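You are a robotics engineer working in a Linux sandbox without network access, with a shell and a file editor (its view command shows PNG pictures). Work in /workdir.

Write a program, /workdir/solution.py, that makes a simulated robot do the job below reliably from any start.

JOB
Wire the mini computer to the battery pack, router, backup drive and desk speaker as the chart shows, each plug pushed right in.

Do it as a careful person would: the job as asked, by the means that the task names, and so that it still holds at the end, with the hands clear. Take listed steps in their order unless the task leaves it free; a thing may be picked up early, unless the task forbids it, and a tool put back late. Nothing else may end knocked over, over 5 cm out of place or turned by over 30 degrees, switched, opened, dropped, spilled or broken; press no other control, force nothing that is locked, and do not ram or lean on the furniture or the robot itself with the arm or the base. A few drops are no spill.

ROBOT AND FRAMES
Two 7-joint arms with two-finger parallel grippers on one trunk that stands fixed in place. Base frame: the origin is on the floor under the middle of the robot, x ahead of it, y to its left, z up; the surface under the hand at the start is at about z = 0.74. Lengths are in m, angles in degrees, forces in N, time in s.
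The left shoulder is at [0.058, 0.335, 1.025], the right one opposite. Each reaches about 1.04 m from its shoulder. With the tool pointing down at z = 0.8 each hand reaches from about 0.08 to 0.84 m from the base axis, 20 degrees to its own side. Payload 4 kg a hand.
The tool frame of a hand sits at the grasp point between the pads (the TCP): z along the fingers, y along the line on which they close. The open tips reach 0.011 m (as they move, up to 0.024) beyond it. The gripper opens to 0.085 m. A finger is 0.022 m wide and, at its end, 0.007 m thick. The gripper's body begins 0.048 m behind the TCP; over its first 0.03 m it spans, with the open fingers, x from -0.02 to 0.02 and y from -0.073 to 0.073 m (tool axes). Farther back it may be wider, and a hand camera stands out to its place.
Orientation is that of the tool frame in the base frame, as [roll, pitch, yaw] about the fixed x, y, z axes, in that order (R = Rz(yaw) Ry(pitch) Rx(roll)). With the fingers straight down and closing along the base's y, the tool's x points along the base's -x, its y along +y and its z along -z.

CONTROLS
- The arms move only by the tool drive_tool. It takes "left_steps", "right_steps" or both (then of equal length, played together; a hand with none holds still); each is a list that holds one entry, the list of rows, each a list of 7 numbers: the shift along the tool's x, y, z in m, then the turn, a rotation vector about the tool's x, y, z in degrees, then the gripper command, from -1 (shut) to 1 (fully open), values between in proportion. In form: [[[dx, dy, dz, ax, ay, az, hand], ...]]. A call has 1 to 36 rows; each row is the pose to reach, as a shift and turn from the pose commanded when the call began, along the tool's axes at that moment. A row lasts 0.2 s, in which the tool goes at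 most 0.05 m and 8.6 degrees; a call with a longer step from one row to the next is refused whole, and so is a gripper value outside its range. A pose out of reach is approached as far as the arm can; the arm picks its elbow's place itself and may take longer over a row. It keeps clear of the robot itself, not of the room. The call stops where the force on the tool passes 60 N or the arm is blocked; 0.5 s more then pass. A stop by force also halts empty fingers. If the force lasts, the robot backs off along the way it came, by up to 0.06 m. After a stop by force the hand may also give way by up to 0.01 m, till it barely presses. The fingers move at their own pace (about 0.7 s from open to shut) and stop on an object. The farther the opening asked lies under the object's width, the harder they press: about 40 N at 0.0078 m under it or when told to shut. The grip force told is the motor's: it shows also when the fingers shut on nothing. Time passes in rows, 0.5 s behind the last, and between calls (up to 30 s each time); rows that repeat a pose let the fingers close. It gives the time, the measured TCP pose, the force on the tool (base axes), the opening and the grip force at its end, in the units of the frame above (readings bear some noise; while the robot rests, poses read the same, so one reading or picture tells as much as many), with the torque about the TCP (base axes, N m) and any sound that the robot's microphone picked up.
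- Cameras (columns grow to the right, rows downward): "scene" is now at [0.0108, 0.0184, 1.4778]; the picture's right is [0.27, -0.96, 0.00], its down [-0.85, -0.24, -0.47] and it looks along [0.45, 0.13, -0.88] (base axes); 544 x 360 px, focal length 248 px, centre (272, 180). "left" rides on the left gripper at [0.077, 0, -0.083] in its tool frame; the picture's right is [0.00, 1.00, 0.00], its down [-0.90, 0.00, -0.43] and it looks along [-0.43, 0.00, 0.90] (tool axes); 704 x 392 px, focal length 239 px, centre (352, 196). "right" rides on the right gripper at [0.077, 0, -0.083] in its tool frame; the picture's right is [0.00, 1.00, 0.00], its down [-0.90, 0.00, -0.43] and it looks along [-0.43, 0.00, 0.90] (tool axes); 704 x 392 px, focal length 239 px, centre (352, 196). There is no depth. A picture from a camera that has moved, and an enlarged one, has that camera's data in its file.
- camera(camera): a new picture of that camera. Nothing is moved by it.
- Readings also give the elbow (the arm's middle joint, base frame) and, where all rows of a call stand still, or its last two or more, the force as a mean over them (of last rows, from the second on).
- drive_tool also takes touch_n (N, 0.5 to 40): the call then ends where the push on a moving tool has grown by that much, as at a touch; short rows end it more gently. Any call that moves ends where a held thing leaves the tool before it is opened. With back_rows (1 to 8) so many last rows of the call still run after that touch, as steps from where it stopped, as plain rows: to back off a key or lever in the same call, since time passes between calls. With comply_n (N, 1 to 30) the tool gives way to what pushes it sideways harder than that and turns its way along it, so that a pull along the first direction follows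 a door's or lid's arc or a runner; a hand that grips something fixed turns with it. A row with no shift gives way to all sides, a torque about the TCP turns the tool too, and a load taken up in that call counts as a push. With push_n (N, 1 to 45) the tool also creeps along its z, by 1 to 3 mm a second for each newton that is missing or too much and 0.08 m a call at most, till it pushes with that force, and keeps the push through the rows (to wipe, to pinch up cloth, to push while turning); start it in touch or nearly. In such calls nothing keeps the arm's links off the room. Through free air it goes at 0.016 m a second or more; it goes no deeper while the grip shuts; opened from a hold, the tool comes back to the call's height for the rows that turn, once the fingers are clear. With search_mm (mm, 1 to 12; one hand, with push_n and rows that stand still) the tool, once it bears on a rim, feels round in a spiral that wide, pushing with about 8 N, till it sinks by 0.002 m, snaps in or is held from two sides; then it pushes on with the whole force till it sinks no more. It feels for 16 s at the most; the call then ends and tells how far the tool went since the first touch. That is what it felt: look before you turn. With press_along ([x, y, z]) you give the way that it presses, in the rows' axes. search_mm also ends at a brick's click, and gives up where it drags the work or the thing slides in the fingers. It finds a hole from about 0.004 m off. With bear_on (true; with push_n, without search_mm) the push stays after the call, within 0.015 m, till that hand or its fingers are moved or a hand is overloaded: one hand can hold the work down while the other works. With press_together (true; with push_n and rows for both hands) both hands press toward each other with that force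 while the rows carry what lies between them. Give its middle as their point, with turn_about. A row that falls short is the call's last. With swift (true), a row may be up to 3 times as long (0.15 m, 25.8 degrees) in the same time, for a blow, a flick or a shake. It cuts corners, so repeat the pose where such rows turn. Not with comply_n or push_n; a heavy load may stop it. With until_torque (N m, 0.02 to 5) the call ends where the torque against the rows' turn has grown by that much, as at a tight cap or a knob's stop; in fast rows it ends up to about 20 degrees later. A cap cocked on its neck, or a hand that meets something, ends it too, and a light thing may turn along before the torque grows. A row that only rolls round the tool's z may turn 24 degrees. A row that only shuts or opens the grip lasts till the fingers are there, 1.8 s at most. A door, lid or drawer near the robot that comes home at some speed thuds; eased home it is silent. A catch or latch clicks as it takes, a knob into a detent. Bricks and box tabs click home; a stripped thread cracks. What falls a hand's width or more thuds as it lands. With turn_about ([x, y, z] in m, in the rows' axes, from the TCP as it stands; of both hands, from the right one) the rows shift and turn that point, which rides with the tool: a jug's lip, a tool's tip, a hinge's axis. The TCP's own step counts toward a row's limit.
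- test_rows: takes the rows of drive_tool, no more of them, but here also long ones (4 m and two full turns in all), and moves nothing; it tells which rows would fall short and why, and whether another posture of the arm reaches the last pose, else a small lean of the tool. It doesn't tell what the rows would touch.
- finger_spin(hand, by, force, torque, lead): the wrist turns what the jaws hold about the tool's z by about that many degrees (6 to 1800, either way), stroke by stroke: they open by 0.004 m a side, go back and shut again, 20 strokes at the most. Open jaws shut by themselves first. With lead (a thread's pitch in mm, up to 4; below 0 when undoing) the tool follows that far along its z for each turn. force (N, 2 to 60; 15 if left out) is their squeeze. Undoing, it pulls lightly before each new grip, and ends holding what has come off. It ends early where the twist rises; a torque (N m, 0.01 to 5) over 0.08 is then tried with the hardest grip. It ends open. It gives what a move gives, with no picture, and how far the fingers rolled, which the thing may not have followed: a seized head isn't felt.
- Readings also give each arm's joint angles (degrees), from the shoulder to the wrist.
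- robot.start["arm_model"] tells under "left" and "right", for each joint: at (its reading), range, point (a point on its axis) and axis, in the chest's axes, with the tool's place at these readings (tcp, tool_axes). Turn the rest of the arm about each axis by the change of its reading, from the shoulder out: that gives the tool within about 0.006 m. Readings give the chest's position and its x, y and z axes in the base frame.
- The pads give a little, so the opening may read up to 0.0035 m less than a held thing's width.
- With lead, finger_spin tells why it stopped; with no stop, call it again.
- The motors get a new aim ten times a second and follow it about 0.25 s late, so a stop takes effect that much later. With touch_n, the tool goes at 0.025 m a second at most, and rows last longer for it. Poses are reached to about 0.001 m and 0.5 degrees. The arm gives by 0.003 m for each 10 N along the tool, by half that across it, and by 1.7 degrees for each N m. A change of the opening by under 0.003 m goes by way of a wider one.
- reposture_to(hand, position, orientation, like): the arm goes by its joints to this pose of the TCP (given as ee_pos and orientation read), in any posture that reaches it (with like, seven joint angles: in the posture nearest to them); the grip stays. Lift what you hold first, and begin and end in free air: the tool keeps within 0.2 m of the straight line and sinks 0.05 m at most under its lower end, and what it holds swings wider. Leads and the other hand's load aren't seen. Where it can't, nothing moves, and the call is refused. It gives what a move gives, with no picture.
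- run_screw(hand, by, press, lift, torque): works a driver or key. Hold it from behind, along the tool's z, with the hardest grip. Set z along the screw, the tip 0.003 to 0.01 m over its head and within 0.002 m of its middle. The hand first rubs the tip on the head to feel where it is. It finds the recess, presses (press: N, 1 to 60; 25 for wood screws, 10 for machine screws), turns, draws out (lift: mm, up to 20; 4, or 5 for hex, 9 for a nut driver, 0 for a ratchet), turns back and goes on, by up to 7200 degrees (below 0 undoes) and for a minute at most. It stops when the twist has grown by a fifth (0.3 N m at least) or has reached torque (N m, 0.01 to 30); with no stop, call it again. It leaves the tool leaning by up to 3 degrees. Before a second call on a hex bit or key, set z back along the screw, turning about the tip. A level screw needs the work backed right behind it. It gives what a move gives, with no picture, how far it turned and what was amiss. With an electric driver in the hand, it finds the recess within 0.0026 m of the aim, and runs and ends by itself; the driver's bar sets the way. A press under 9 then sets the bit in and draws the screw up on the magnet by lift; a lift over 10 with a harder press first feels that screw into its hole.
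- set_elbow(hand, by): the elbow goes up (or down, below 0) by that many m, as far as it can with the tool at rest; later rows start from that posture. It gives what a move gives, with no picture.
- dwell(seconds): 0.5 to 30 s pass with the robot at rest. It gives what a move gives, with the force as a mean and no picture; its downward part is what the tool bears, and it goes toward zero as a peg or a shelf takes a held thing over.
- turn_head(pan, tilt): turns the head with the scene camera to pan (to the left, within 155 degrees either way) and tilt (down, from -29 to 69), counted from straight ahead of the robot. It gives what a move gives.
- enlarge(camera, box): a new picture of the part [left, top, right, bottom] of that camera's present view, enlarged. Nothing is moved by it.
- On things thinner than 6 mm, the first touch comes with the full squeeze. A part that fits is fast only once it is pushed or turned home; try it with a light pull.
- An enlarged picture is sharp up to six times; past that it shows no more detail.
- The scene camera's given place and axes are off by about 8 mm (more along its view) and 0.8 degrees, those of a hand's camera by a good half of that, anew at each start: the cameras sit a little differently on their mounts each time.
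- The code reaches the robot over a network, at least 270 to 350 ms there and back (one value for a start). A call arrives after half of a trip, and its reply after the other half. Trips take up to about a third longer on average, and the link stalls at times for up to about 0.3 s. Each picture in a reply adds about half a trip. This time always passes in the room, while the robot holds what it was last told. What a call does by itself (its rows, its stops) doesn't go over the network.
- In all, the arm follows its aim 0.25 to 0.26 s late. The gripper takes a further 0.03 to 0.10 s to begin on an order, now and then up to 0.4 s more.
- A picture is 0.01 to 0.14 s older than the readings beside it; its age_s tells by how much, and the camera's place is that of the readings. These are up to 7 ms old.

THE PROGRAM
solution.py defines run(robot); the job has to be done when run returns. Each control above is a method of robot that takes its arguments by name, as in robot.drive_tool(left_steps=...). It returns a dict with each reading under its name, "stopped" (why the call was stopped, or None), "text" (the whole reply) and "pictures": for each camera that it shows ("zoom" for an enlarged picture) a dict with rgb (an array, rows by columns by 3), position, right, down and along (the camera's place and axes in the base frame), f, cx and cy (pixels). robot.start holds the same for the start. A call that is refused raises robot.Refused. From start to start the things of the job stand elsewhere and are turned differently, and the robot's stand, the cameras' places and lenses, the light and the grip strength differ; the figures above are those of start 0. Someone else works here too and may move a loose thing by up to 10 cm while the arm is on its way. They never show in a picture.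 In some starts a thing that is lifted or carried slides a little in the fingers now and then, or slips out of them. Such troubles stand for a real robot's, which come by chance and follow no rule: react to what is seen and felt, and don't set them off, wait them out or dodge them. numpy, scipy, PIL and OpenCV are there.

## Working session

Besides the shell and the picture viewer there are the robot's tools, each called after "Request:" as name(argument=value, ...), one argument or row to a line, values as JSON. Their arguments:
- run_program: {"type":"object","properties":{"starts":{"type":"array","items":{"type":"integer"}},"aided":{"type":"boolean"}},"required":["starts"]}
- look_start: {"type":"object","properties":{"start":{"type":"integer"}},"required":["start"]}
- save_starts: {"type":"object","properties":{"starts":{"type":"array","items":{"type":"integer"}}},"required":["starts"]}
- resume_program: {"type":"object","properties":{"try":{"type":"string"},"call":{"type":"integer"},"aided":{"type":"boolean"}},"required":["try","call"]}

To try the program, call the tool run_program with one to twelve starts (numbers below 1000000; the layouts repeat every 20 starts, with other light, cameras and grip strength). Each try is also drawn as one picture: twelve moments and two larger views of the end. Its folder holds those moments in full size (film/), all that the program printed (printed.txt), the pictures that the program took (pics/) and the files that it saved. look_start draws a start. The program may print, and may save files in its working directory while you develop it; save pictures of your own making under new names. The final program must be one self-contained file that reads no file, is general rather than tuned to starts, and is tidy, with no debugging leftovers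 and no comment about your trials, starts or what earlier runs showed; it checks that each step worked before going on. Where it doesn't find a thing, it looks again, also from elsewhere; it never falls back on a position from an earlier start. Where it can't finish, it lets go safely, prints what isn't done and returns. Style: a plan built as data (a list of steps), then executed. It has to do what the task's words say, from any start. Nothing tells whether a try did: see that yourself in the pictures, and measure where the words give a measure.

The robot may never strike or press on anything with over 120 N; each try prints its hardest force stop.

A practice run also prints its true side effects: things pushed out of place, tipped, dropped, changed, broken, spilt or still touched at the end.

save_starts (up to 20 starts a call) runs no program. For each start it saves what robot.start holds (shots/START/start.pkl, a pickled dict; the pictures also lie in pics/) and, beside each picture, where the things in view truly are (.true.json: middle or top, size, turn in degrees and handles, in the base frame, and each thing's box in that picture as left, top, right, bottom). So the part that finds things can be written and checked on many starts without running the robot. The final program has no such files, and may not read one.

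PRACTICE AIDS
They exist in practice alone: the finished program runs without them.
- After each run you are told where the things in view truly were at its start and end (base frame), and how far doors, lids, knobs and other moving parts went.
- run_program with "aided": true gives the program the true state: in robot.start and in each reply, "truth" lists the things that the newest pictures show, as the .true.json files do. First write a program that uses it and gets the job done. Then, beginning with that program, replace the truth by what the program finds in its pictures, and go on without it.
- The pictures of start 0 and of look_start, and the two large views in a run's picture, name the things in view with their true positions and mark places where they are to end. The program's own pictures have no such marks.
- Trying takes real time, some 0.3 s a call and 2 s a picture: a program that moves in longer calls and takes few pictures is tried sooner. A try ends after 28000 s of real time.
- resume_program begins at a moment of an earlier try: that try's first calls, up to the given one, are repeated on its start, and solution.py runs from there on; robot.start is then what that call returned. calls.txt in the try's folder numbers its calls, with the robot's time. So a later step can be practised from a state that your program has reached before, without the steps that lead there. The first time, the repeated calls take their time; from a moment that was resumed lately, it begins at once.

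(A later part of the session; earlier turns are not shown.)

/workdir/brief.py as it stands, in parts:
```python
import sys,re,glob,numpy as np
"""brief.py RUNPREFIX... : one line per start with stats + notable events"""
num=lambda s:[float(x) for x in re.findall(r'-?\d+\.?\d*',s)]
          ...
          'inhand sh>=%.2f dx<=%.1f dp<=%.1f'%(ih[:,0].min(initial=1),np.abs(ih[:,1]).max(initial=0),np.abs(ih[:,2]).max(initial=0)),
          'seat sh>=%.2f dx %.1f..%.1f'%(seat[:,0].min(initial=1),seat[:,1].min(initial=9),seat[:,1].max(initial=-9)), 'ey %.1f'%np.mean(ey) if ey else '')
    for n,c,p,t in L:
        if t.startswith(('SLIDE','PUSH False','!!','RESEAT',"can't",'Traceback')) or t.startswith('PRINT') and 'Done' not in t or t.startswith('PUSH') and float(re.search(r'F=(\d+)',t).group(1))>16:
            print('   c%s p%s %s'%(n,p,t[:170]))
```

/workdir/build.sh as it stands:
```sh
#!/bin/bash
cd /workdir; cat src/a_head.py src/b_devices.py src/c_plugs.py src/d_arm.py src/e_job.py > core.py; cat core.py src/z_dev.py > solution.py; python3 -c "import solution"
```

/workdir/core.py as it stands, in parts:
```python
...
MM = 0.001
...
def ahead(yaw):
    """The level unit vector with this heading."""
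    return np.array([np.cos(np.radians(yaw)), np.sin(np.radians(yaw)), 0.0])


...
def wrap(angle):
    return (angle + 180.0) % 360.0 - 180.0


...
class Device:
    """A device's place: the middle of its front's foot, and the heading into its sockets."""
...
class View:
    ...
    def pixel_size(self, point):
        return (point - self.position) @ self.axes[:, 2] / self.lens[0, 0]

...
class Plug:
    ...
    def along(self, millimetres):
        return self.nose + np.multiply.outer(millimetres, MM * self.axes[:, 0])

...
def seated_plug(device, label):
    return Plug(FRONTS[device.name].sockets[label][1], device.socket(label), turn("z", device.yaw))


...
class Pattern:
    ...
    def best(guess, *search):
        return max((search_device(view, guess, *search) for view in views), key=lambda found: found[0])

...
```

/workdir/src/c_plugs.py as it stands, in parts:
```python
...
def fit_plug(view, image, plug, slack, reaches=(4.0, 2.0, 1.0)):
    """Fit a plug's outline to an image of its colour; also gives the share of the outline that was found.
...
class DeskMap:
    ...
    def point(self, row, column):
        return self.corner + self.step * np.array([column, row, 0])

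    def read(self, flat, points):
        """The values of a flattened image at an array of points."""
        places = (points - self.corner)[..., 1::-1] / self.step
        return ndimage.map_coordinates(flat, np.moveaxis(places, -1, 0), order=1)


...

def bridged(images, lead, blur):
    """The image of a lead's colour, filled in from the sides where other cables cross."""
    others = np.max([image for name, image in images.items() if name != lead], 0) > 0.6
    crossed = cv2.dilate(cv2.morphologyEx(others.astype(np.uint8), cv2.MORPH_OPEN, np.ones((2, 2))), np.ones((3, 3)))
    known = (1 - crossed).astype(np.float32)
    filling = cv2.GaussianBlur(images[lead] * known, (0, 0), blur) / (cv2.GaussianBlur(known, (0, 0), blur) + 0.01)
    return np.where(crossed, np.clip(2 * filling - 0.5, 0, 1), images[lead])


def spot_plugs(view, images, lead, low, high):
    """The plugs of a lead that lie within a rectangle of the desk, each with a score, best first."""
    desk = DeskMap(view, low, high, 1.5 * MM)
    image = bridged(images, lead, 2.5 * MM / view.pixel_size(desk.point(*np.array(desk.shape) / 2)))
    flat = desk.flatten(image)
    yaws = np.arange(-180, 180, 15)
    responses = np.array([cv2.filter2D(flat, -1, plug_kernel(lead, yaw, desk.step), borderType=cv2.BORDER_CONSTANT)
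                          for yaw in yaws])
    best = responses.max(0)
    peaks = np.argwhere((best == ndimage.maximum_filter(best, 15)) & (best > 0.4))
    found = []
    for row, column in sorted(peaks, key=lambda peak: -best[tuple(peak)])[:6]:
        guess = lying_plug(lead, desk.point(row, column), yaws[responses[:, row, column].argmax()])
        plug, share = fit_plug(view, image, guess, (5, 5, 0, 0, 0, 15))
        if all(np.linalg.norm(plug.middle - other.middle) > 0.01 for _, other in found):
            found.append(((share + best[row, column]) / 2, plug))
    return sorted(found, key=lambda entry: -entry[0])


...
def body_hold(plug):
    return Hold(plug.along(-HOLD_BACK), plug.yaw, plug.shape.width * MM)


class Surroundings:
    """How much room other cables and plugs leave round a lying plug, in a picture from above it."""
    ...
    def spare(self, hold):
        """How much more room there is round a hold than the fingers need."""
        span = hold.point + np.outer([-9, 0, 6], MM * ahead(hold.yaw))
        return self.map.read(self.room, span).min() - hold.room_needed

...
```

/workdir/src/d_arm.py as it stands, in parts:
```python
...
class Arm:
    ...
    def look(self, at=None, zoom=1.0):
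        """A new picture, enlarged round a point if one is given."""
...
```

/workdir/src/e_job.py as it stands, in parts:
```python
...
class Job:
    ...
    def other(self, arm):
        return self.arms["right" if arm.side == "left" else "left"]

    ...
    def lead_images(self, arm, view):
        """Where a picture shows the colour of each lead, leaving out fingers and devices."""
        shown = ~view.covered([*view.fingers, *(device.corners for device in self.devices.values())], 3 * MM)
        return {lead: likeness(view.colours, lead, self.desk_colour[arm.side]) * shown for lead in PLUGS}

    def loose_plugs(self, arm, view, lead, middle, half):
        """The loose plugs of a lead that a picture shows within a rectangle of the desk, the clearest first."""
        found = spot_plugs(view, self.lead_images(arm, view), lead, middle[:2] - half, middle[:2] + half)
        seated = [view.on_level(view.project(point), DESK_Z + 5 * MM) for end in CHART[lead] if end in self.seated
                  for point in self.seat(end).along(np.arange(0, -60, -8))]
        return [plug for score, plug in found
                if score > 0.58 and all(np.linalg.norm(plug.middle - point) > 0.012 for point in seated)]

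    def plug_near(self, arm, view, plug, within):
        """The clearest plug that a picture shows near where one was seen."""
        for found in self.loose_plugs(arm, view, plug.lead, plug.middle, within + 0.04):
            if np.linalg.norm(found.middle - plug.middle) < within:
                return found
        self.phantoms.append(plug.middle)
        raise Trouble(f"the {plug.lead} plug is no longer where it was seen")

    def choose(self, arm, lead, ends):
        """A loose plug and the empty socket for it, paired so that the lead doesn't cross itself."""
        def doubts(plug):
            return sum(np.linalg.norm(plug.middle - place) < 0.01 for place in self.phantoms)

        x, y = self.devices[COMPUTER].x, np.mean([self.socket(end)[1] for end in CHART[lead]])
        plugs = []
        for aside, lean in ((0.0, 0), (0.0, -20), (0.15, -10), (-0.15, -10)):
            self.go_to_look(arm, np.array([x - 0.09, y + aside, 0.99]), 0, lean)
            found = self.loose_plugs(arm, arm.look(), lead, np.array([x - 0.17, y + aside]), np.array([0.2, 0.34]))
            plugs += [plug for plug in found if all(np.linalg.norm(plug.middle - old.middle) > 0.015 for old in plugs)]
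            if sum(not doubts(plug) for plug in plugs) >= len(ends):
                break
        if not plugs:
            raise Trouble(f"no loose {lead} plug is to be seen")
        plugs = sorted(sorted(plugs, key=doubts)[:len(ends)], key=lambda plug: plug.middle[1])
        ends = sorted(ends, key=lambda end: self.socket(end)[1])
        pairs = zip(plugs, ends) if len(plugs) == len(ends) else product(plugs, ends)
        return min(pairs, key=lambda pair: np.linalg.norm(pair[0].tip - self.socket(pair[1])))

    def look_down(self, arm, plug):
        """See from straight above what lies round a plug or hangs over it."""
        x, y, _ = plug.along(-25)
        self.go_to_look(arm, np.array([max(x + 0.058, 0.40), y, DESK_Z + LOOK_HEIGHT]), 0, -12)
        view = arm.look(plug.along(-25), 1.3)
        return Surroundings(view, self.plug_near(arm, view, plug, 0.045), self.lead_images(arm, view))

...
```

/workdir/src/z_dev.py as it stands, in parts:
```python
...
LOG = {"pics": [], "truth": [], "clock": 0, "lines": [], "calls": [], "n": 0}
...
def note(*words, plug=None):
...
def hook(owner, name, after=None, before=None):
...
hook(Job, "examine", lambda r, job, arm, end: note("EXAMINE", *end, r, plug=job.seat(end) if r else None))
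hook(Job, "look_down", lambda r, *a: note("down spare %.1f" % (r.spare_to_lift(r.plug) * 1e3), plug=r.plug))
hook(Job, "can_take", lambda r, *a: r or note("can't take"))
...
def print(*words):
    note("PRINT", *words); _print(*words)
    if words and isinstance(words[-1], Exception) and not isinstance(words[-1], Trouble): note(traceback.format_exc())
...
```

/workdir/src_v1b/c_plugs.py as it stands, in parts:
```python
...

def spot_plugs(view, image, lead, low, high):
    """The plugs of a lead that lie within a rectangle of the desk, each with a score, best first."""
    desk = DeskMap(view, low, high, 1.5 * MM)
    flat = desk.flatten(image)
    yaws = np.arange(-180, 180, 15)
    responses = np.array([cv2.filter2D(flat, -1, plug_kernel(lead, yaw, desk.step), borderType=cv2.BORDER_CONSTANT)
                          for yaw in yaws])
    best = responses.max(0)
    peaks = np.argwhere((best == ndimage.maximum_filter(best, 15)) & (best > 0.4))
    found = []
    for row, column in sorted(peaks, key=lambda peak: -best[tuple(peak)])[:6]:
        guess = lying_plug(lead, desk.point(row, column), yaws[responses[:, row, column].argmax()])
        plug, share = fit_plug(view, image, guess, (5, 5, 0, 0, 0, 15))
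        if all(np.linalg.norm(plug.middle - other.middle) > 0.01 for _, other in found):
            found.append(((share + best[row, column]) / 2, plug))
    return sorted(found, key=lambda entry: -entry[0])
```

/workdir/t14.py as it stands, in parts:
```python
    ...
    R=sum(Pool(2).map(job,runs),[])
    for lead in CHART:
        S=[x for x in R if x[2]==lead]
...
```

View /workdir/v/s.png

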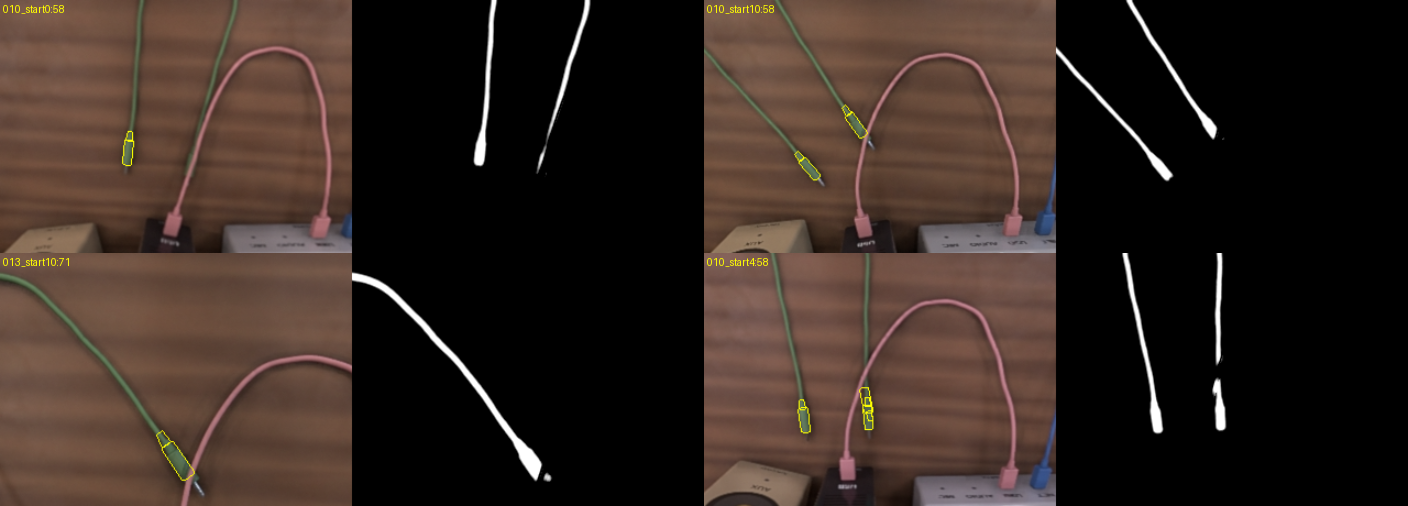

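```bash
cd /workdir && python3 - <<'E'
s=open('src/c_plugs.py').read()
a=s.index('def bridged'); b=s.index('def spot_plugs')
s=s[:a]+s[b:]
s=s.replace('def spot_plugs(view, images, lead','def spot_plugs(view, image, lead').replace('''    image = bridged(images, lead, 2.5 * MM / view.pixel_size(desk.point(*np.array(desk.shape) / 2)))
''','')
s=s.replace('''        plug, share = fit_plug(view, image, guess, (5, 5, 0, 0, 0, 15))
        if all(np.linalg.norm(plug.middle - other.middle) > 0.01 for _, other in found):
            found.append(((share + best[row, column]) / 2, plug))
''','''        plug, share = fit_plug(view, image, guess, (5, 5, 0, 0, 0, 15))
        found.append(((share + best[row, column]) / 2, plug))
''')
open('src/c_plugs.py','w').write(s)
s=open('src/e_job.py').read()
s=s.replace("spot_plugs(view, self.lead_images(arm, view), lead,","spot_plugs(view, self.lead_images(arm, view)[lead], lead,")
s=s.replace('''            found = self.loose_plugs(arm, arm.look(), lead, np.array([x - 0.17, y + aside]), np.array([0.2, 0.34]))
            plugs += [plug for plug in found if all(np.linalg.norm(plug.middle - old.middle) > 0.015 for old in plugs)]
''','''            for plug in self.loose_plugs(arm, arm.look(), lead, np.array([x - 0.17, y + aside]), np.array([0.2, 0.34])):
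                if all(np.linalg.norm(plug.middle - known.middle) > 0.03 for known in plugs):
                    plugs.append(plug)
''')
s=s.replace('''        return Surroundings(view, self.plug_near(arm, view, plug, 0.045), self.lead_images(arm, view))''','''        images = self.lead_images(arm, view)
        try:
            return Surroundings(view, self.plug_near(arm, view, plug, 0.045), images)
        except Trouble:
            around = Surroundings(view, plug, images)
            if around.spare(body_hold(plug)) > -0.005:
                raise
            return around''')
s=s.replace('''        """See from straight above what lies round a plug or hangs over it."""''','''        """See from above what lies round a plug; one that a cable hides from here counts as where it was seen."""''')
open('src/e_job.py','w').write(s)
E
./build.sh; sed -i 's/if not n or e\[.caller.\]==.pick. or k>75: continue/if not n or e["caller"]=="pick" or k>72 or n[0].split()[1] not in ("audio","network"): continue/; s/for lead in CHART:/for lead in ("audio","network"):/' t14.py; python3 t14.py
```

```text
audio 77 real [0.   0.   0.68 0.98] false [0.53 0.67 0.82 0.84]
     010_start0 58 audio find_loose [0.   0.98] 0.53
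     010_start0 66 audio find_loose [0.68] 0.66
     010_start0 69 audio find_loose [0] 0.68
     010_start0 72 audio find_loose [0] 0.69
     010_start10 58 audio find_loose [0.   0.97] 0.83
     010_start10 66 audio find_loose [0] 0.84
     010_start4 58 audio find_loose [0.98 0.99] 0.7
     011_start17 58 audio find_loose [0.99 0.99] 0.6
     013_start0 54 audio choose [0.   0.98] 0.55
     013_start0 60 audio choose [0.68] 0.62
     013_start0 63 audio choose [0.68] 0.61
     013_start0 66 audio choose [0.68] 0.61
     013_start0 69 audio choose [0.69] 0.61
     013_start0 72 audio choose [0.67] 0.61
     013_start10 64 audio choose [0.   0.97] 0.8
     013_start10 70 audio choose [0] 0.8
     013_start10 71 audio look_down [0] 0.76
network 76 real [0.8  0.86 0.89 0.96] false [0.31 0.38 0.62 0.66]
     011_start5 34 network find_loose [0.91] 0.66
     011_start5 37 network find_loose [0.92] 0.64
     011_start5 40 network find_loose [0.92] 0.61
```

```bash
cd /workdir && python3 - <<'E'
s=open('src/z_dev.py').read()
s=s.replace('''hook(Job, "look_down"''','''def true_gap(r, job, arm, end):
    D = [t for t in LOG["truth"] if t["name"] == end[0]]
    if r and D:
        c = np.array(D[0]["centre"]) - 0.06 * ahead(D[0]["yaw"] + 90)
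        seat = seated_plug(Device(end[0], c[0], c[1], D[0]["yaw"] + 90), end[1]); s = seat.shape
        c = seat.along((s.tip - s.body - s.sleeve) / 2)
        t = min((t for t in LOG["truth"] if t["name"] == seat.lead + " plug"), key=lambda t: np.linalg.norm(t["centre"] - c))
        note("TRUEGAP", *end, (t["centre"] - c) @ seat.axes * 1e3, round(wrap(t["yaw"] + 90 - seat.yaw)), t["tilt"] - 90)
hook(Job, "examine", true_gap)
hook(Job, "look_down"''')
open('src/z_dev.py','w').write(s)
s=open('brief.py').read()
s=s.replace("    for n,c,p,t in L:","""    g=np.array([num(t.split('[')[1]) for t in T if t.startswith('TRUEGAP')][-8:]).reshape(-1,5)
    if len(g): print('   true last8: along %.1f..%.1f side<=%.1f yaw<=%d tilt<=%d'%(g[:,0].min(),g[:,0].max(),np.abs(g[:,1:3]).max(),np.abs(g[:,3]).max(),np.abs(g[:,4]).max()),T[-1][6:12])
    for n,c,p,t in L:""")
s=s.replace("t.startswith(('SLIDE','PUSH False'","t.startswith(('PUSH False'").replace("'ey %.1f'%np.mean(ey) if ey else '')","'ey %.1f'%np.mean(ey) if ey else '','slides',sum(t.startswith('SLIDE') for t in T))")
open('brief.py','w').write(s)
E
./build.sh
```

```text
(no output)
```

Request:
run_program(
  starts=[20,30,21,22,23,24,26,27,28,29],
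  aided=true,
)

```text
start 20: the program ran to its end; ended at 680 s after 368 calls; force stops 0; side effects: none; picture: runs/014_start20/film.png
truly, at the start (base frame, m): power lead middle [0.385, 0.35, 0.742]; power plug middle [0.509, 0.308, 0.746], turned -127.0 degrees; power plug middle [0.461, 0.244, 0.746], turned -127.0 degrees; network lead middle [0.401, 0.009, 0.743]; network plug middle [0.522, 0.062, 0.746], turned -84.0 degrees; network plug middle [0.53, -0.018, 0.746], turned -84.0 degrees; data lead middle [0.335, -0.034, 0.743]; data plug middle [0.45, 0.028, 0.745], turned -80.0 degrees; data plug middle [0.464, -0.051, 0.745], turned -80.0 degrees; audio lead middle [0.364, -0.2, 0.742]; audio plug middle [0.495, -0.184, 0.745], turned -101.0 degrees; audio plug middle [0.48, -0.263, 0.745], turned -101.0 degrees; backup drive middle [0.631, -0.226, 0.81], turned -104.0 degrees; router middle [0.641, 0.171, 0.805], turned -93.0 degrees; wiring chart middle [0.781, -0.02, 1.033], turned -90.0 degrees; desk speaker middle [0.64, -0.358, 0.815], turned -83.0 degrees
truly, at the end (base frame, m): power lead middle [0.45, 0.166, 0.758]; power plug middle [0.567, 0.283, 0.779], turned -82.0 degrees; power plug middle [0.558, 0.054, 0.78], turned -89.0 degrees; network lead middle [0.447, 0.077, 0.758]; network plug middle [0.574, 0.146, 0.779], turned -92.0 degrees; network plug middle [0.562, 0.014, 0.78], turned -88.0 degrees; data lead middle [0.443, -0.107, 0.759]; data plug middle [0.561, -0.026, 0.78], turned -88.0 degrees; data plug middle [0.559, -0.208, 0.78], turned -104.0 degrees; audio lead middle [0.468, -0.221, 0.762]; audio plug middle [0.565, -0.066, 0.78], turned -88.0 degrees; audio plug middle [0.569, -0.366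, 0.78], turned -84.0 degrees; desk calendar middle [0.587, -0.595, 0.85], turned -90.0 degrees; note pack middle [0.442, -0.55, 0.785], turned -90.0 degrees; basket divider middle [0.527, -0.595, 0.788], turned 0.0 degrees; tab pack middle [0.442, -0.65, 0.785], turned -90.0 degrees
wire data - the data plug has shifted in the fingers
Done: all four leads are plugged in at both ends.

start 30: the program ran to its end; ended at 667 s after 351 calls; force stops 0; side effects: none; picture: runs/014_start30/film.png
truly, at the start (base frame, m): power lead middle [0.447, 0.191, 0.742]; power plug middle [0.561, 0.255, 0.746], turned -79.0 degrees; power plug middle [0.577, 0.176, 0.746], turned -79.0 degrees; network lead middle [0.453, -0.028, 0.743]; network plug middle [0.563, 0.045, 0.746], turned -73.0 degrees; network plug middle [0.585, -0.032, 0.746], turned -75.0 degrees; data lead middle [0.456, -0.128, 0.744]; data plug middle [0.585, -0.118, 0.745], turned -105.0 degrees; data plug middle [0.567, -0.196, 0.745], turned -106.0 degrees; audio lead middle [0.474, -0.364, 0.742]; audio plug middle [0.553, -0.258, 0.745], turned -54.0 degrees; audio plug middle [0.6, -0.323, 0.745], turned -54.0 degrees; desk speaker middle [0.733, -0.381, 0.815], turned -83.0 degrees; backup drive middle [0.732, -0.24, 0.81], turned -78.0 degrees; note pack middle [0.542, -0.6, 0.785], turned -90.0 degrees; router middle [0.738, 0.137, 0.805], turned -87.0 degrees
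truly, at the end (base frame, m): power lead middle [0.548, 0.127, 0.759]; power plug middle [0.662, 0.248, 0.78], turned -87.0 degrees; power plug middle [0.655, 0.009, 0.78], turned -88.0 degrees; network lead middle [0.543, 0.034, 0.759]; network plug middle [0.673, 0.104, 0.78], turned -86.0 degrees; network plug middle [0.657, -0.031, 0.78], turned -88.0 degrees; data lead middle [0.543, -0.172, 0.759]; data plug middle [0.657, -0.071, 0.78], turned -86.0 degrees; data plug middle [0.66, -0.256, 0.78], turned -78.0 degrees; audio lead middle [0.557, -0.255, 0.762]; audio plug middle [0.662, -0.111, 0.78], turned -87.0 degrees; audio plug middle [0.662, -0.389, 0.78], turned -83.0 degrees; note pack middle [0.542, -0.6, 0.785], turned -90.0 degrees; felt wiper middle [0.452, -0.65, 0.765], turned -90.0 degrees; tab pack middle [0.542, -0.7, 0.785], turned -90.0 degrees; desk calendar middle [0.687, -0.645, 0.85], turned -90.0 degrees
Done: all four leads are plugged in at both ends.

start 21: the program ran to its end; ended at 573 s after 315 calls; force stops 0; side effects: none; picture: runs/014_start21/film.png
truly, at the start (base frame, m): power lead middle [0.369, 0.274, 0.742]; power plug middle [0.498, 0.292, 0.746], turned -100.0 degrees; power plug middle [0.485, 0.213, 0.746], turned -100.0 degrees; network lead middle [0.332, 0.088, 0.743]; network plug middle [0.46, 0.121, 0.746], turned -93.0 degrees; network plug middle [0.456, 0.042, 0.746], turned -93.0 degrees; data lead middle [0.393, -0.029, 0.742]; data plug middle [0.523, -0.034, 0.745], turned -110.0 degrees; data plug middle [0.496, -0.109, 0.745], turned -110.0 degrees; audio lead middle [0.382, -0.352, 0.742]; audio plug middle [0.507, -0.309, 0.745], turned -89.0 degrees; audio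 plug middle [0.509, -0.389, 0.745], turned -89.0 degrees; backup drive middle [0.628, -0.206, 0.81], turned -86.0 degrees; desk speaker middle [0.632, -0.357, 0.815], turned -83.0 degrees; wiring chart middle [0.781, -0.02, 1.033], turned -90.0 degrees; router middle [0.634, 0.163, 0.805], turned -87.0 degrees
truly, at the end (base frame, m): power lead middle [0.453, 0.165, 0.761]; power plug middle [0.562, 0.285, 0.78], turned -90.0 degrees; power plug middle [0.567, 0.051, 0.78], turned -90.0 degrees; network lead middle [0.449, 0.081, 0.759]; network plug middle [0.572, 0.13, 0.78], turned -86.0 degrees; network plug middle [0.569, 0.01, 0.78], turned -90.0 degrees; data lead middle [0.444, -0.117, 0.758]; data plug middle [0.567, -0.029, 0.78], turned -90.0 degrees; data plug middle [0.554, -0.211, 0.78], turned -87.0 degrees; audio lead middle [0.464, -0.221, 0.762]; audio plug middle [0.569, -0.07, 0.78], turned -89.0 degrees; audio plug middle [0.561, -0.366, 0.78], turned -83.0 degrees; desk calendar middle [0.587, -0.595, 0.85], turned -90.0 degrees; note pack middle [0.442, -0.55, 0.785], turned -90.0 degrees; basket divider middle [0.527, -0.595, 0.788], turned 0.0 degrees; tab pack middle [0.442, -0.65, 0.785], turned -90.0 degrees
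Done: all four leads are plugged in at both ends.

start 22: the program ran to its end; ended at 591 s after 319 calls; force stops 0; side effects: none; picture: runs/014_start22/film.png
truly, at the start (base frame, m): power lead middle [0.49, 0.245, 0.742]; power plug middle [0.596, 0.321, 0.746], turned -72.0 degrees; power plug middle [0.621, 0.245, 0.746], turned -72.0 degrees; network lead middle [0.447, 0.046, 0.743]; network plug middle [0.572, 0.087, 0.746], turned -89.0 degrees; network plug middle [0.573, 0.007, 0.746], turned -89.0 degrees; data lead middle [0.418, 0.009, 0.742]; data plug middle [0.542, 0.048, 0.745], turned -90.0 degrees; data plug middle [0.541, -0.032, 0.745], turned -90.0 degrees; audio lead middle [0.444, -0.195, 0.742]; audio plug middle [0.557, -0.125, 0.745], turned -76.0 degrees; audio plug middle [0.576, -0.202, 0.745], turned -76.0 degrees; backup drive middle [0.733, -0.16, 0.81], turned -83.0 degrees; desk speaker middle [0.739, -0.296, 0.815], turned -99.0 degrees; router middle [0.736, 0.23, 0.805], turned -95.0 degrees
truly, at the end (base frame, m): power lead middle [0.548, 0.227, 0.759]; power plug middle [0.641, 0.353, 0.78], turned -91.0 degrees; power plug middle [0.673, 0.11, 0.78], turned -90.0 degrees; network lead middle [0.548, 0.138, 0.759]; network plug middle [0.664, 0.21, 0.78], turned -95.0 degrees; network plug middle [0.675, 0.07, 0.78], turned -90.0 degrees; data lead middle [0.551, -0.069, 0.76]; data plug middle [0.673, 0.03, 0.78], turned -90.0 degrees; data plug middle [0.658, -0.169, 0.78], turned -84.0 degrees; audio lead middle [0.564, -0.142, 0.759]; audio plug middle [0.674, -0.01, 0.78], turned -90.0 degrees; audio plug middle [0.668, -0.284, 0.78], turned -99.0 degrees; note pack middle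 [0.542, -0.5, 0.785], turned -90.0 degrees; felt wiper middle [0.452, -0.55, 0.765], turned -90.0 degrees; tab pack middle [0.542, -0.6, 0.785], turned -90.0 degrees; desk calendar middle [0.687, -0.545, 0.85], turned -90.0 degrees
Done: all four leads are plugged in at both ends.

start 23: the program ran to its end; ended at 618 s after 326 calls; force stops 0; side effects: none; picture: runs/014_start23/film.png
truly, at the start (base frame, m): power lead middle [0.294, 0.109, 0.742]; power plug middle [0.413, 0.161, 0.746], turned -84.0 degrees; power plug middle [0.421, 0.081, 0.746], turned -84.0 degrees; network lead middle [0.336, -0.095, 0.743]; network plug middle [0.454, -0.036, 0.746], turned -81.0 degrees; network plug middle [0.466, -0.115, 0.746], turned -81.0 degrees; data lead middle [0.294, -0.218, 0.742]; data plug middle [0.418, -0.179, 0.745], turned -91.0 degrees; data plug middle [0.417, -0.259, 0.745], turned -91.0 degrees; audio lead middle [0.322, -0.463, 0.742]; audio plug middle [0.441, -0.405, 0.745], turned -82.0 degrees; audio plug middle [0.453, -0.485, 0.745], turned -82.0 degrees; backup drive middle [0.586, -0.301, 0.81], turned -102.0 degrees; desk speaker middle [0.59, -0.419, 0.815], turned -88.0 degrees; wiring chart middle [0.731, -0.12, 1.033], turned -90.0 degrees; router middle [0.577, 0.078, 0.805], turned -89.0 degrees
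truly, at the end (base frame, m): power lead middle [0.387, 0.074, 0.759]; power plug middle [0.499, 0.189, 0.78], turned -85.0 degrees; power plug middle [0.5, -0.035, 0.78], turned -88.0 degrees; network lead middle [0.39, -0.013, 0.76]; network plug middle [0.523, 0.048, 0.78], turned -87.0 degrees; network plug middle [0.502, -0.075, 0.78], turned -88.0 degrees; data lead middle [0.39, -0.2, 0.759]; data plug middle [0.503, -0.115, 0.78], turned -88.0 degrees; data plug middle [0.513, -0.286, 0.78], turned -102.0 degrees; audio lead middle [0.404, -0.293, 0.76]; audio plug middle [0.506, -0.155, 0.78], turned -87.0 degrees; audio plug middle [0.517, -0.422, 0.78], turned -88.0 degrees; desk calendar middle [0.537, -0.695, 0.85], turned -90.0 degrees; note pack middle [0.392, -0.65, 0.785], turned -90.0 degrees; basket divider middle [0.477, -0.695, 0.788], turned 0.0 degrees; desk speaker middle [0.59, -0.419, 0.815], turned -88.0 degrees
Done: all four leads are plugged in at both ends.

start 24: the program ran to its end; ended at 660 s after 358 calls; force stops 0; side effects: none; picture: runs/014_start24/film.png
truly, at the start (base frame, m): power lead middle [0.228, 0.162, 0.742]; power plug middle [0.348, 0.213, 0.746], turned -85.0 degrees; power plug middle [0.355, 0.133, 0.746], turned -85.0 degrees; network lead middle [0.323, -0.007, 0.743]; network plug middle [0.434, 0.064, 0.746], turned -75.0 degrees; network plug middle [0.455, -0.013, 0.746], turned -75.0 degrees; data lead middle [0.283, -0.144, 0.742]; data plug middle [0.402, -0.091, 0.745], turned -84.0 degrees; data plug middle [0.41, -0.17, 0.745], turned -84.0 degrees; audio lead middle [0.328, -0.292, 0.742]; audio plug middle [0.453, -0.246, 0.745], turned -87.0 degrees; audio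 plug middle [0.456, -0.326, 0.745], turned -87.0 degrees; router middle [0.57, 0.117, 0.805], turned -93.0 degrees; battery pack middle [0.595, 0.276, 0.797], turned -90.0 degrees; backup drive middle [0.579, -0.27, 0.81], turned -89.0 degrees; desk speaker middle [0.579, -0.389, 0.815], turned -105.0 degrees
truly, at the end (base frame, m): power lead middle [0.408, 0.13, 0.76]; power plug middle [0.52, 0.251, 0.779], turned -89.0 degrees; power plug middle [0.516, 0.008, 0.78], turned -90.0 degrees; network lead middle [0.399, 0.038, 0.758]; network plug middle [0.523, 0.09, 0.78], turned -90.0 degrees; network plug middle [0.519, -0.032, 0.78], turned -89.0 degrees; data lead middle [0.395, -0.168, 0.76]; data plug middle [0.518, -0.073, 0.78], turned -89.0 degrees; data plug middle [0.503, -0.271, 0.78], turned -90.0 degrees; audio lead middle [0.404, -0.233, 0.759]; audio plug middle [0.521, -0.112, 0.78], turned -88.0 degrees; audio plug middle [0.509, -0.37, 0.78], turned -105.0 degrees; desk calendar middle [0.537, -0.645, 0.85], turned -90.0 degrees; note pack middle [0.392, -0.6, 0.785], turned -90.0 degrees; basket divider middle [0.477, -0.645, 0.788], turned 0.0 degrees; desk speaker middle [0.579, -0.389, 0.815], turned -105.0 degrees
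Done: all four leads are plugged in at both ends.

start 26: the program ran to its end; ended at 691 s after 367 calls; force stops 0; side effects: none; picture: runs/014_start26/film.png
truly, at the start (base frame, m): power lead middle [0.285, 0.135, 0.742]; power plug middle [0.402, 0.191, 0.746], turned -82.0 degrees; power plug middle [0.413, 0.112, 0.746], turned -82.0 degrees; network lead middle [0.37, 0.051, 0.743]; network plug middle [0.504, 0.08, 0.746], turned -103.0 degrees; network plug middle [0.486, 0.002, 0.746], turned -103.0 degrees; data lead middle [0.377, -0.091, 0.742]; data plug middle [0.497, -0.04, 0.745], turned -85.0 degrees; data plug middle [0.504, -0.12, 0.745], turned -85.0 degrees; audio lead middle [0.295, -0.343, 0.742]; audio plug middle [0.408, -0.275, 0.745], turned -77.0 degrees; audio plug middle [0.427, -0.353, 0.745], turned -77.0 degrees; router middle [0.625, 0.122, 0.805], turned -79.0 degrees; backup drive middle [0.62, -0.273, 0.81], turned -96.0 degrees; battery pack middle [0.627, 0.274, 0.797], turned -96.0 degrees; wiring chart middle [0.78, -0.072, 1.033], turned -91.0 degrees
truly, at the end (base frame, m): power lead middle [0.453, 0.132, 0.759]; power plug middle [0.55, 0.257, 0.78], turned -96.0 degrees; power plug middle [0.573, 0.01, 0.78], turned -90.0 degrees; network lead middle [0.455, -0.011, 0.759]; network plug middle [0.567, 0.08, 0.78], turned -78.0 degrees; network plug middle [0.573, -0.03, 0.78], turned -90.0 degrees; data lead middle [0.446, -0.145, 0.759]; data plug middle [0.573, -0.07, 0.78], turned -90.0 degrees; data plug middle [0.546, -0.265, 0.78], turned -96.0 degrees; audio lead middle [0.461, -0.244, 0.762]; audio plug middle [0.575, -0.11, 0.78], turned -89.0 degrees; audio plug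 middle [0.561, -0.386, 0.78], turned -95.0 degrees; desk calendar middle [0.587, -0.645, 0.85], turned -90.0 degrees; note pack middle [0.442, -0.6, 0.785], turned -90.0 degrees; basket divider middle [0.527, -0.645, 0.788], turned 0.0 degrees; tab pack middle [0.442, -0.7, 0.785], turned -90.0 degrees
Done: all four leads are plugged in at both ends.

start 27: the program ran to its end; ended at 617 s after 330 calls; force stops 0; side effects: none; picture: runs/014_start27/film.png
truly, at the start (base frame, m): power lead middle [0.4, 0.233, 0.742]; power plug middle [0.526, 0.201, 0.746], turned -122.0 degrees; power plug middle [0.484, 0.133, 0.746], turned -122.0 degrees; network lead middle [0.332, -0.029, 0.743]; network plug middle [0.457, 0.013, 0.746], turned -89.0 degrees; network plug middle [0.458, -0.067, 0.746], turned -89.0 degrees; data lead middle [0.343, -0.238, 0.742]; data plug middle [0.455, -0.173, 0.745], turned -78.0 degrees; data plug middle [0.472, -0.252, 0.745], turned -78.0 degrees; audio lead middle [0.357, -0.414, 0.742]; audio plug middle [0.484, -0.376, 0.745], turned -91.0 degrees; audio plug middle [0.483, -0.456, 0.745], turned -91.0 degrees; router middle [0.63, 0.085, 0.805], turned -75.0 degrees; backup drive middle [0.62, -0.303, 0.81], turned -93.0 degrees; desk speaker middle [0.638, -0.424, 0.815], turned -82.0 degrees; battery pack middle [0.636, 0.229, 0.797], turned -91.0 degrees
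truly, at the end (base frame, m): power lead middle [0.449, 0.084, 0.76]; power plug middle [0.562, 0.205, 0.78], turned -91.0 degrees; power plug middle [0.554, -0.044, 0.78], turned -92.0 degrees; network lead middle [0.441, -0.032, 0.758]; network plug middle [0.572, 0.039, 0.78], turned -75.0 degrees; network plug middle [0.555, -0.085, 0.78], turned -91.0 degrees; data lead middle [0.431, -0.209, 0.757]; data plug middle [0.552, -0.124, 0.779], turned -91.0 degrees; data plug middle [0.544, -0.299, 0.779], turned -93.0 degrees; audio lead middle [0.454, -0.306, 0.761]; audio plug middle [0.553, -0.165, 0.78], turned -91.0 degrees; audio plug middle [0.566, -0.434, 0.78], turned -82.0 degrees; desk calendar middle [0.587, -0.695, 0.85], turned -90.0 degrees; note pack middle [0.442, -0.65, 0.785], turned -90.0 degrees; basket divider middle [0.527, -0.695, 0.788], turned 0.0 degrees; tab pack middle [0.442, -0.75, 0.785], turned -90.0 degrees
Done: all four leads are plugged in at both ends.

start 28: the program ran to its end; ended at 782 s after 421 calls; force stops 0; side effects: none; picture: runs/014_start28/film.png
truly, at the start (base frame, m): power lead middle [0.461, 0.38, 0.741]; power plug middle [0.587, 0.347, 0.746], turned -123.0 degrees; power plug middle [0.543, 0.28, 0.746], turned -123.0 degrees; network lead middle [0.363, 0.088, 0.743]; network plug middle [0.495, 0.088, 0.746], turned -108.0 degrees; network plug middle [0.471, 0.011, 0.746], turned -108.0 degrees; data lead middle [0.391, -0.106, 0.742]; data plug middle [0.506, -0.045, 0.745], turned -80.0 degrees; data plug middle [0.519, -0.124, 0.745], turned -80.0 degrees; audio lead middle [0.349, -0.285, 0.742]; audio plug middle [0.468, -0.227, 0.745], turned -81.0 degrees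; audio plug middle [0.48, -0.306, 0.745], turned -81.0 degrees; router middle [0.684, 0.19, 0.805], turned -84.0 degrees; battery pack middle [0.691, 0.319, 0.797], turned -90.0 degrees; backup drive middle [0.676, -0.224, 0.81], turned -109.0 degrees; mini computer middle [0.677, -0.018, 0.779], turned -95.0 degrees
truly, at the end (base frame, m): power lead middle [0.501, 0.186, 0.759]; power plug middle [0.617, 0.294, 0.78], turned -90.0 degrees; power plug middle [0.61, 0.067, 0.78], turned -95.0 degrees; network lead middle [0.491, 0.09, 0.759]; network plug middle [0.619, 0.155, 0.78], turned -83.0 degrees; network plug middle [0.608, 0.027, 0.78], turned -95.0 degrees; data lead middle [0.489, -0.093, 0.759]; data plug middle [0.603, -0.012, 0.78], turned -94.0 degrees; data plug middle [0.606, -0.201, 0.78], turned -109.0 degrees; audio lead middle [0.502, -0.191, 0.761]; audio plug middle [0.602, -0.053, 0.78], turned -94.0 degrees; audio plug middle [0.609, -0.339, 0.78], turned -98.0 degrees; note pack middle [0.492, -0.55, 0.785], turned -90.0 degrees; desk calendar middle [0.637, -0.595, 0.85], turned -90.0 degrees; basket divider middle [0.577, -0.595, 0.788], turned 0.0 degrees; tab pack middle [0.492, -0.65, 0.785], turned -90.0 degrees
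wire network - the network plug is no longer where it was seen
wire network - the network plug is no longer where it was seen
Done: all four leads are plugged in at both ends.

start 29: the program ran to its end; ended at 608 s after 326 calls; force stops 0; side effects: none; picture: runs/014_start29/film.png
truly, at the start (base frame, m): power lead middle [0.293, 0.26, 0.742]; power plug middle [0.423, 0.265, 0.746], turned -106.0 degrees; power plug middle [0.401, 0.188, 0.746], turned -106.0 degrees; network lead middle [0.306, 0.029, 0.743]; network plug middle [0.434, 0.061, 0.746], turned -94.0 degrees; network plug middle [0.429, -0.019, 0.746], turned -94.0 degrees; data lead middle [0.347, -0.177, 0.742]; data plug middle [0.433, -0.08, 0.745], turned -60.0 degrees; data plug middle [0.474, -0.148, 0.745], turned -60.0 degrees; audio lead middle [0.268, -0.417, 0.742]; audio plug middle [0.356, -0.317, 0.745], turned -59.0 degrees; audio plug middle [0.397, -0.386, 0.745], turned -59.0 degrees; desk speaker middle [0.583, -0.387, 0.815], turned -84.0 degrees; router middle [0.584, 0.125, 0.805], turned -82.0 degrees; battery pack middle [0.567, 0.257, 0.797], turned -91.0 degrees; backup drive middle [0.59, -0.25, 0.81], turned -77.0 degrees
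truly, at the end (base frame, m): power lead middle [0.386, 0.121, 0.76]; power plug middle [0.491, 0.234, 0.78], turned -92.0 degrees; power plug middle [0.506, 0.012, 0.78], turned -90.0 degrees; network lead middle [0.392, 0.023, 0.759]; network plug middle [0.522, 0.087, 0.78], turned -82.0 degrees; network plug middle [0.507, -0.028, 0.78], turned -90.0 degrees; data lead middle [0.397, -0.177, 0.758]; data plug middle [0.504, -0.069, 0.779], turned -89.0 degrees; data plug middle [0.517, -0.266, 0.78], turned -78.0 degrees; audio lead middle [0.406, -0.255, 0.762]; audio plug middle [0.508, -0.108, 0.78], turned -90.0 degrees; audio plug middle [0.51, -0.395, 0.78], turned -84.0 degrees; desk calendar middle [0.537, -0.645, 0.85], turned -90.0 degrees; note pack middle [0.392, -0.6, 0.785], turned -90.0 degrees; basket divider middle [0.477, -0.645, 0.788], turned 0.0 degrees; desk speaker middle [0.583, -0.387, 0.815], turned -84.0 degrees
Done: all four leads are plugged in at both ends.
```

```bash
cd /workdir && ls && ls runs | tail -20 && python3 brief.py 014
```

```text
ba.py
brief.py
build.sh
col.py
core.py
down.py
ex1.py
ex2.py
ex3.py
ex4.py
ex5.py
exlib.py
kin.py
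lib0.py
m1.py
mont.py
pics
rect.py
runs
shots
show.py
solution.py
src
src_v1b
start0
t1.py
t10.py
t11.py
t12.py
t13.py
t14.py
t15.py
t2.py
t3.py
t4.py
t5.py
t6.py
t7.pkl
t7.py
t8.py
t9.py
t_dev.py
t_dims.py
v
v1_core.py
012_start0
012_start17
012_start19
012_start5
013_start0
013_start10
013_start13
013_start17
013_start19
013_start5
014_start20
014_start21
014_start22
014_start23
014_start24
014_start26
014_start27
014_start28
014_start29
014_start30
== 014_start20 680s 368 calls cal ['20 0.0504', '20 0.0473'] loc>=0.76 inhand sh>=0.62 dx<=3.7 dp<=2.1 seat sh>=0.97 dx -0.9..1.0 ey 0.7 slides 2
   true last8: along -2.5..1.6 side<=1.0 yaw<=2 tilt<=3 Done: 
   c226 p50 PRINT wire data - the data plug has shifted in the fingers
== 014_start21 573s 315 calls cal ['18 0.0597', '20 0.0652'] loc>=0.77 inhand sh>=0.80 dx<=1.0 dp<=1.2 seat sh>=0.98 dx -0.6..1.2 ey -0.2 slides 0
   true last8: along -2.1..1.4 side<=1.0 yaw<=3 tilt<=1 Done: 
== 014_start22 591s 319 calls cal ['20 0.0577', '20 0.0646'] loc>=0.76 inhand sh>=0.66 dx<=0.6 dp<=2.4 seat sh>=0.99 dx -0.9..1.3 ey 0.6 slides 1
   true last8: along -2.0..1.0 side<=0.9 yaw<=1 tilt<=0 Done: 
== 014_start23 618s 326 calls cal ['20 0.0725', '20 0.0572'] loc>=0.75 inhand sh>=0.73 dx<=2.2 dp<=2.1 seat sh>=0.97 dx -1.1..1.3 ey 1.7 slides 1
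   true last8: along -2.2..0.5 side<=0.6 yaw<=3 tilt<=1 Done: 
== 014_start24 660s 358 calls cal ['16 0.0699', '20 0.0699'] loc>=0.75 inhand sh>=0.73 dx<=1.0 dp<=1.9 seat sh>=0.97 dx -2.0..1.3 ey 0.3 slides 3
   true last8: along -2.5..1.3 side<=1.0 yaw<=3 tilt<=2 Done: 
   c34 p15 can't take
== 014_start26 690s 367 calls cal ['20 0.0977', '17 0.0545'] loc>=0.73 inhand sh>=0.69 dx<=1.1 dp<=1.7 seat sh>=0.99 dx -1.4..1.3 ey -0.3 slides 4
   true last8: along -2.5..1.0 side<=1.3 yaw<=3 tilt<=1 Done: 
== 014_start27 616s 330 calls cal ['20 0.0944', '20 0.055'] loc>=0.73 inhand sh>=0.68 dx<=1.8 dp<=2.2 seat sh>=0.94 dx -2.2..1.1 ey -0.3 slides 1
   true last8: along -2.6..0.4 side<=1.0 yaw<=3 tilt<=2 Done: 
== 014_start28 782s 421 calls cal ['20 0.0875', '20 0.0797'] loc>=0.76 inhand sh>=0.71 dx<=1.2 dp<=2.0 seat sh>=0.97 dx -0.7..1.2 ey -0.9 slides 7
   true last8: along -1.8..1.4 side<=1.4 yaw<=1 tilt<=1 Done: 
   c172 p37 PRINT wire network - the network plug is no longer where it was seen
   c222 p43 PRINT wire network - the network plug is no longer where it was seen
== 014_start29 608s 326 calls cal ['19 0.0688', '19 0.0659'] loc>=0.75 inhand sh>=0.69 dx<=0.7 dp<=1.5 seat sh>=0.95 dx -2.0..1.1 ey -1.1 slides 1
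   true last8: along -2.5..1.0 side<=1.0 yaw<=3 tilt<=2 Done: 
   c263 p60 can't take
== 014_start30 666s 351 calls cal ['19 0.108', '20 0.0502'] loc>=0.73 inhand sh>=0.61 dx<=0.9 dp<=2.4 seat sh>=0.98 dx -1.2..1.3 ey -1.1 slides 3
   true last8: along -1.6..1.6 side<=0.9 yaw<=2 tilt<=1 Done: 
```

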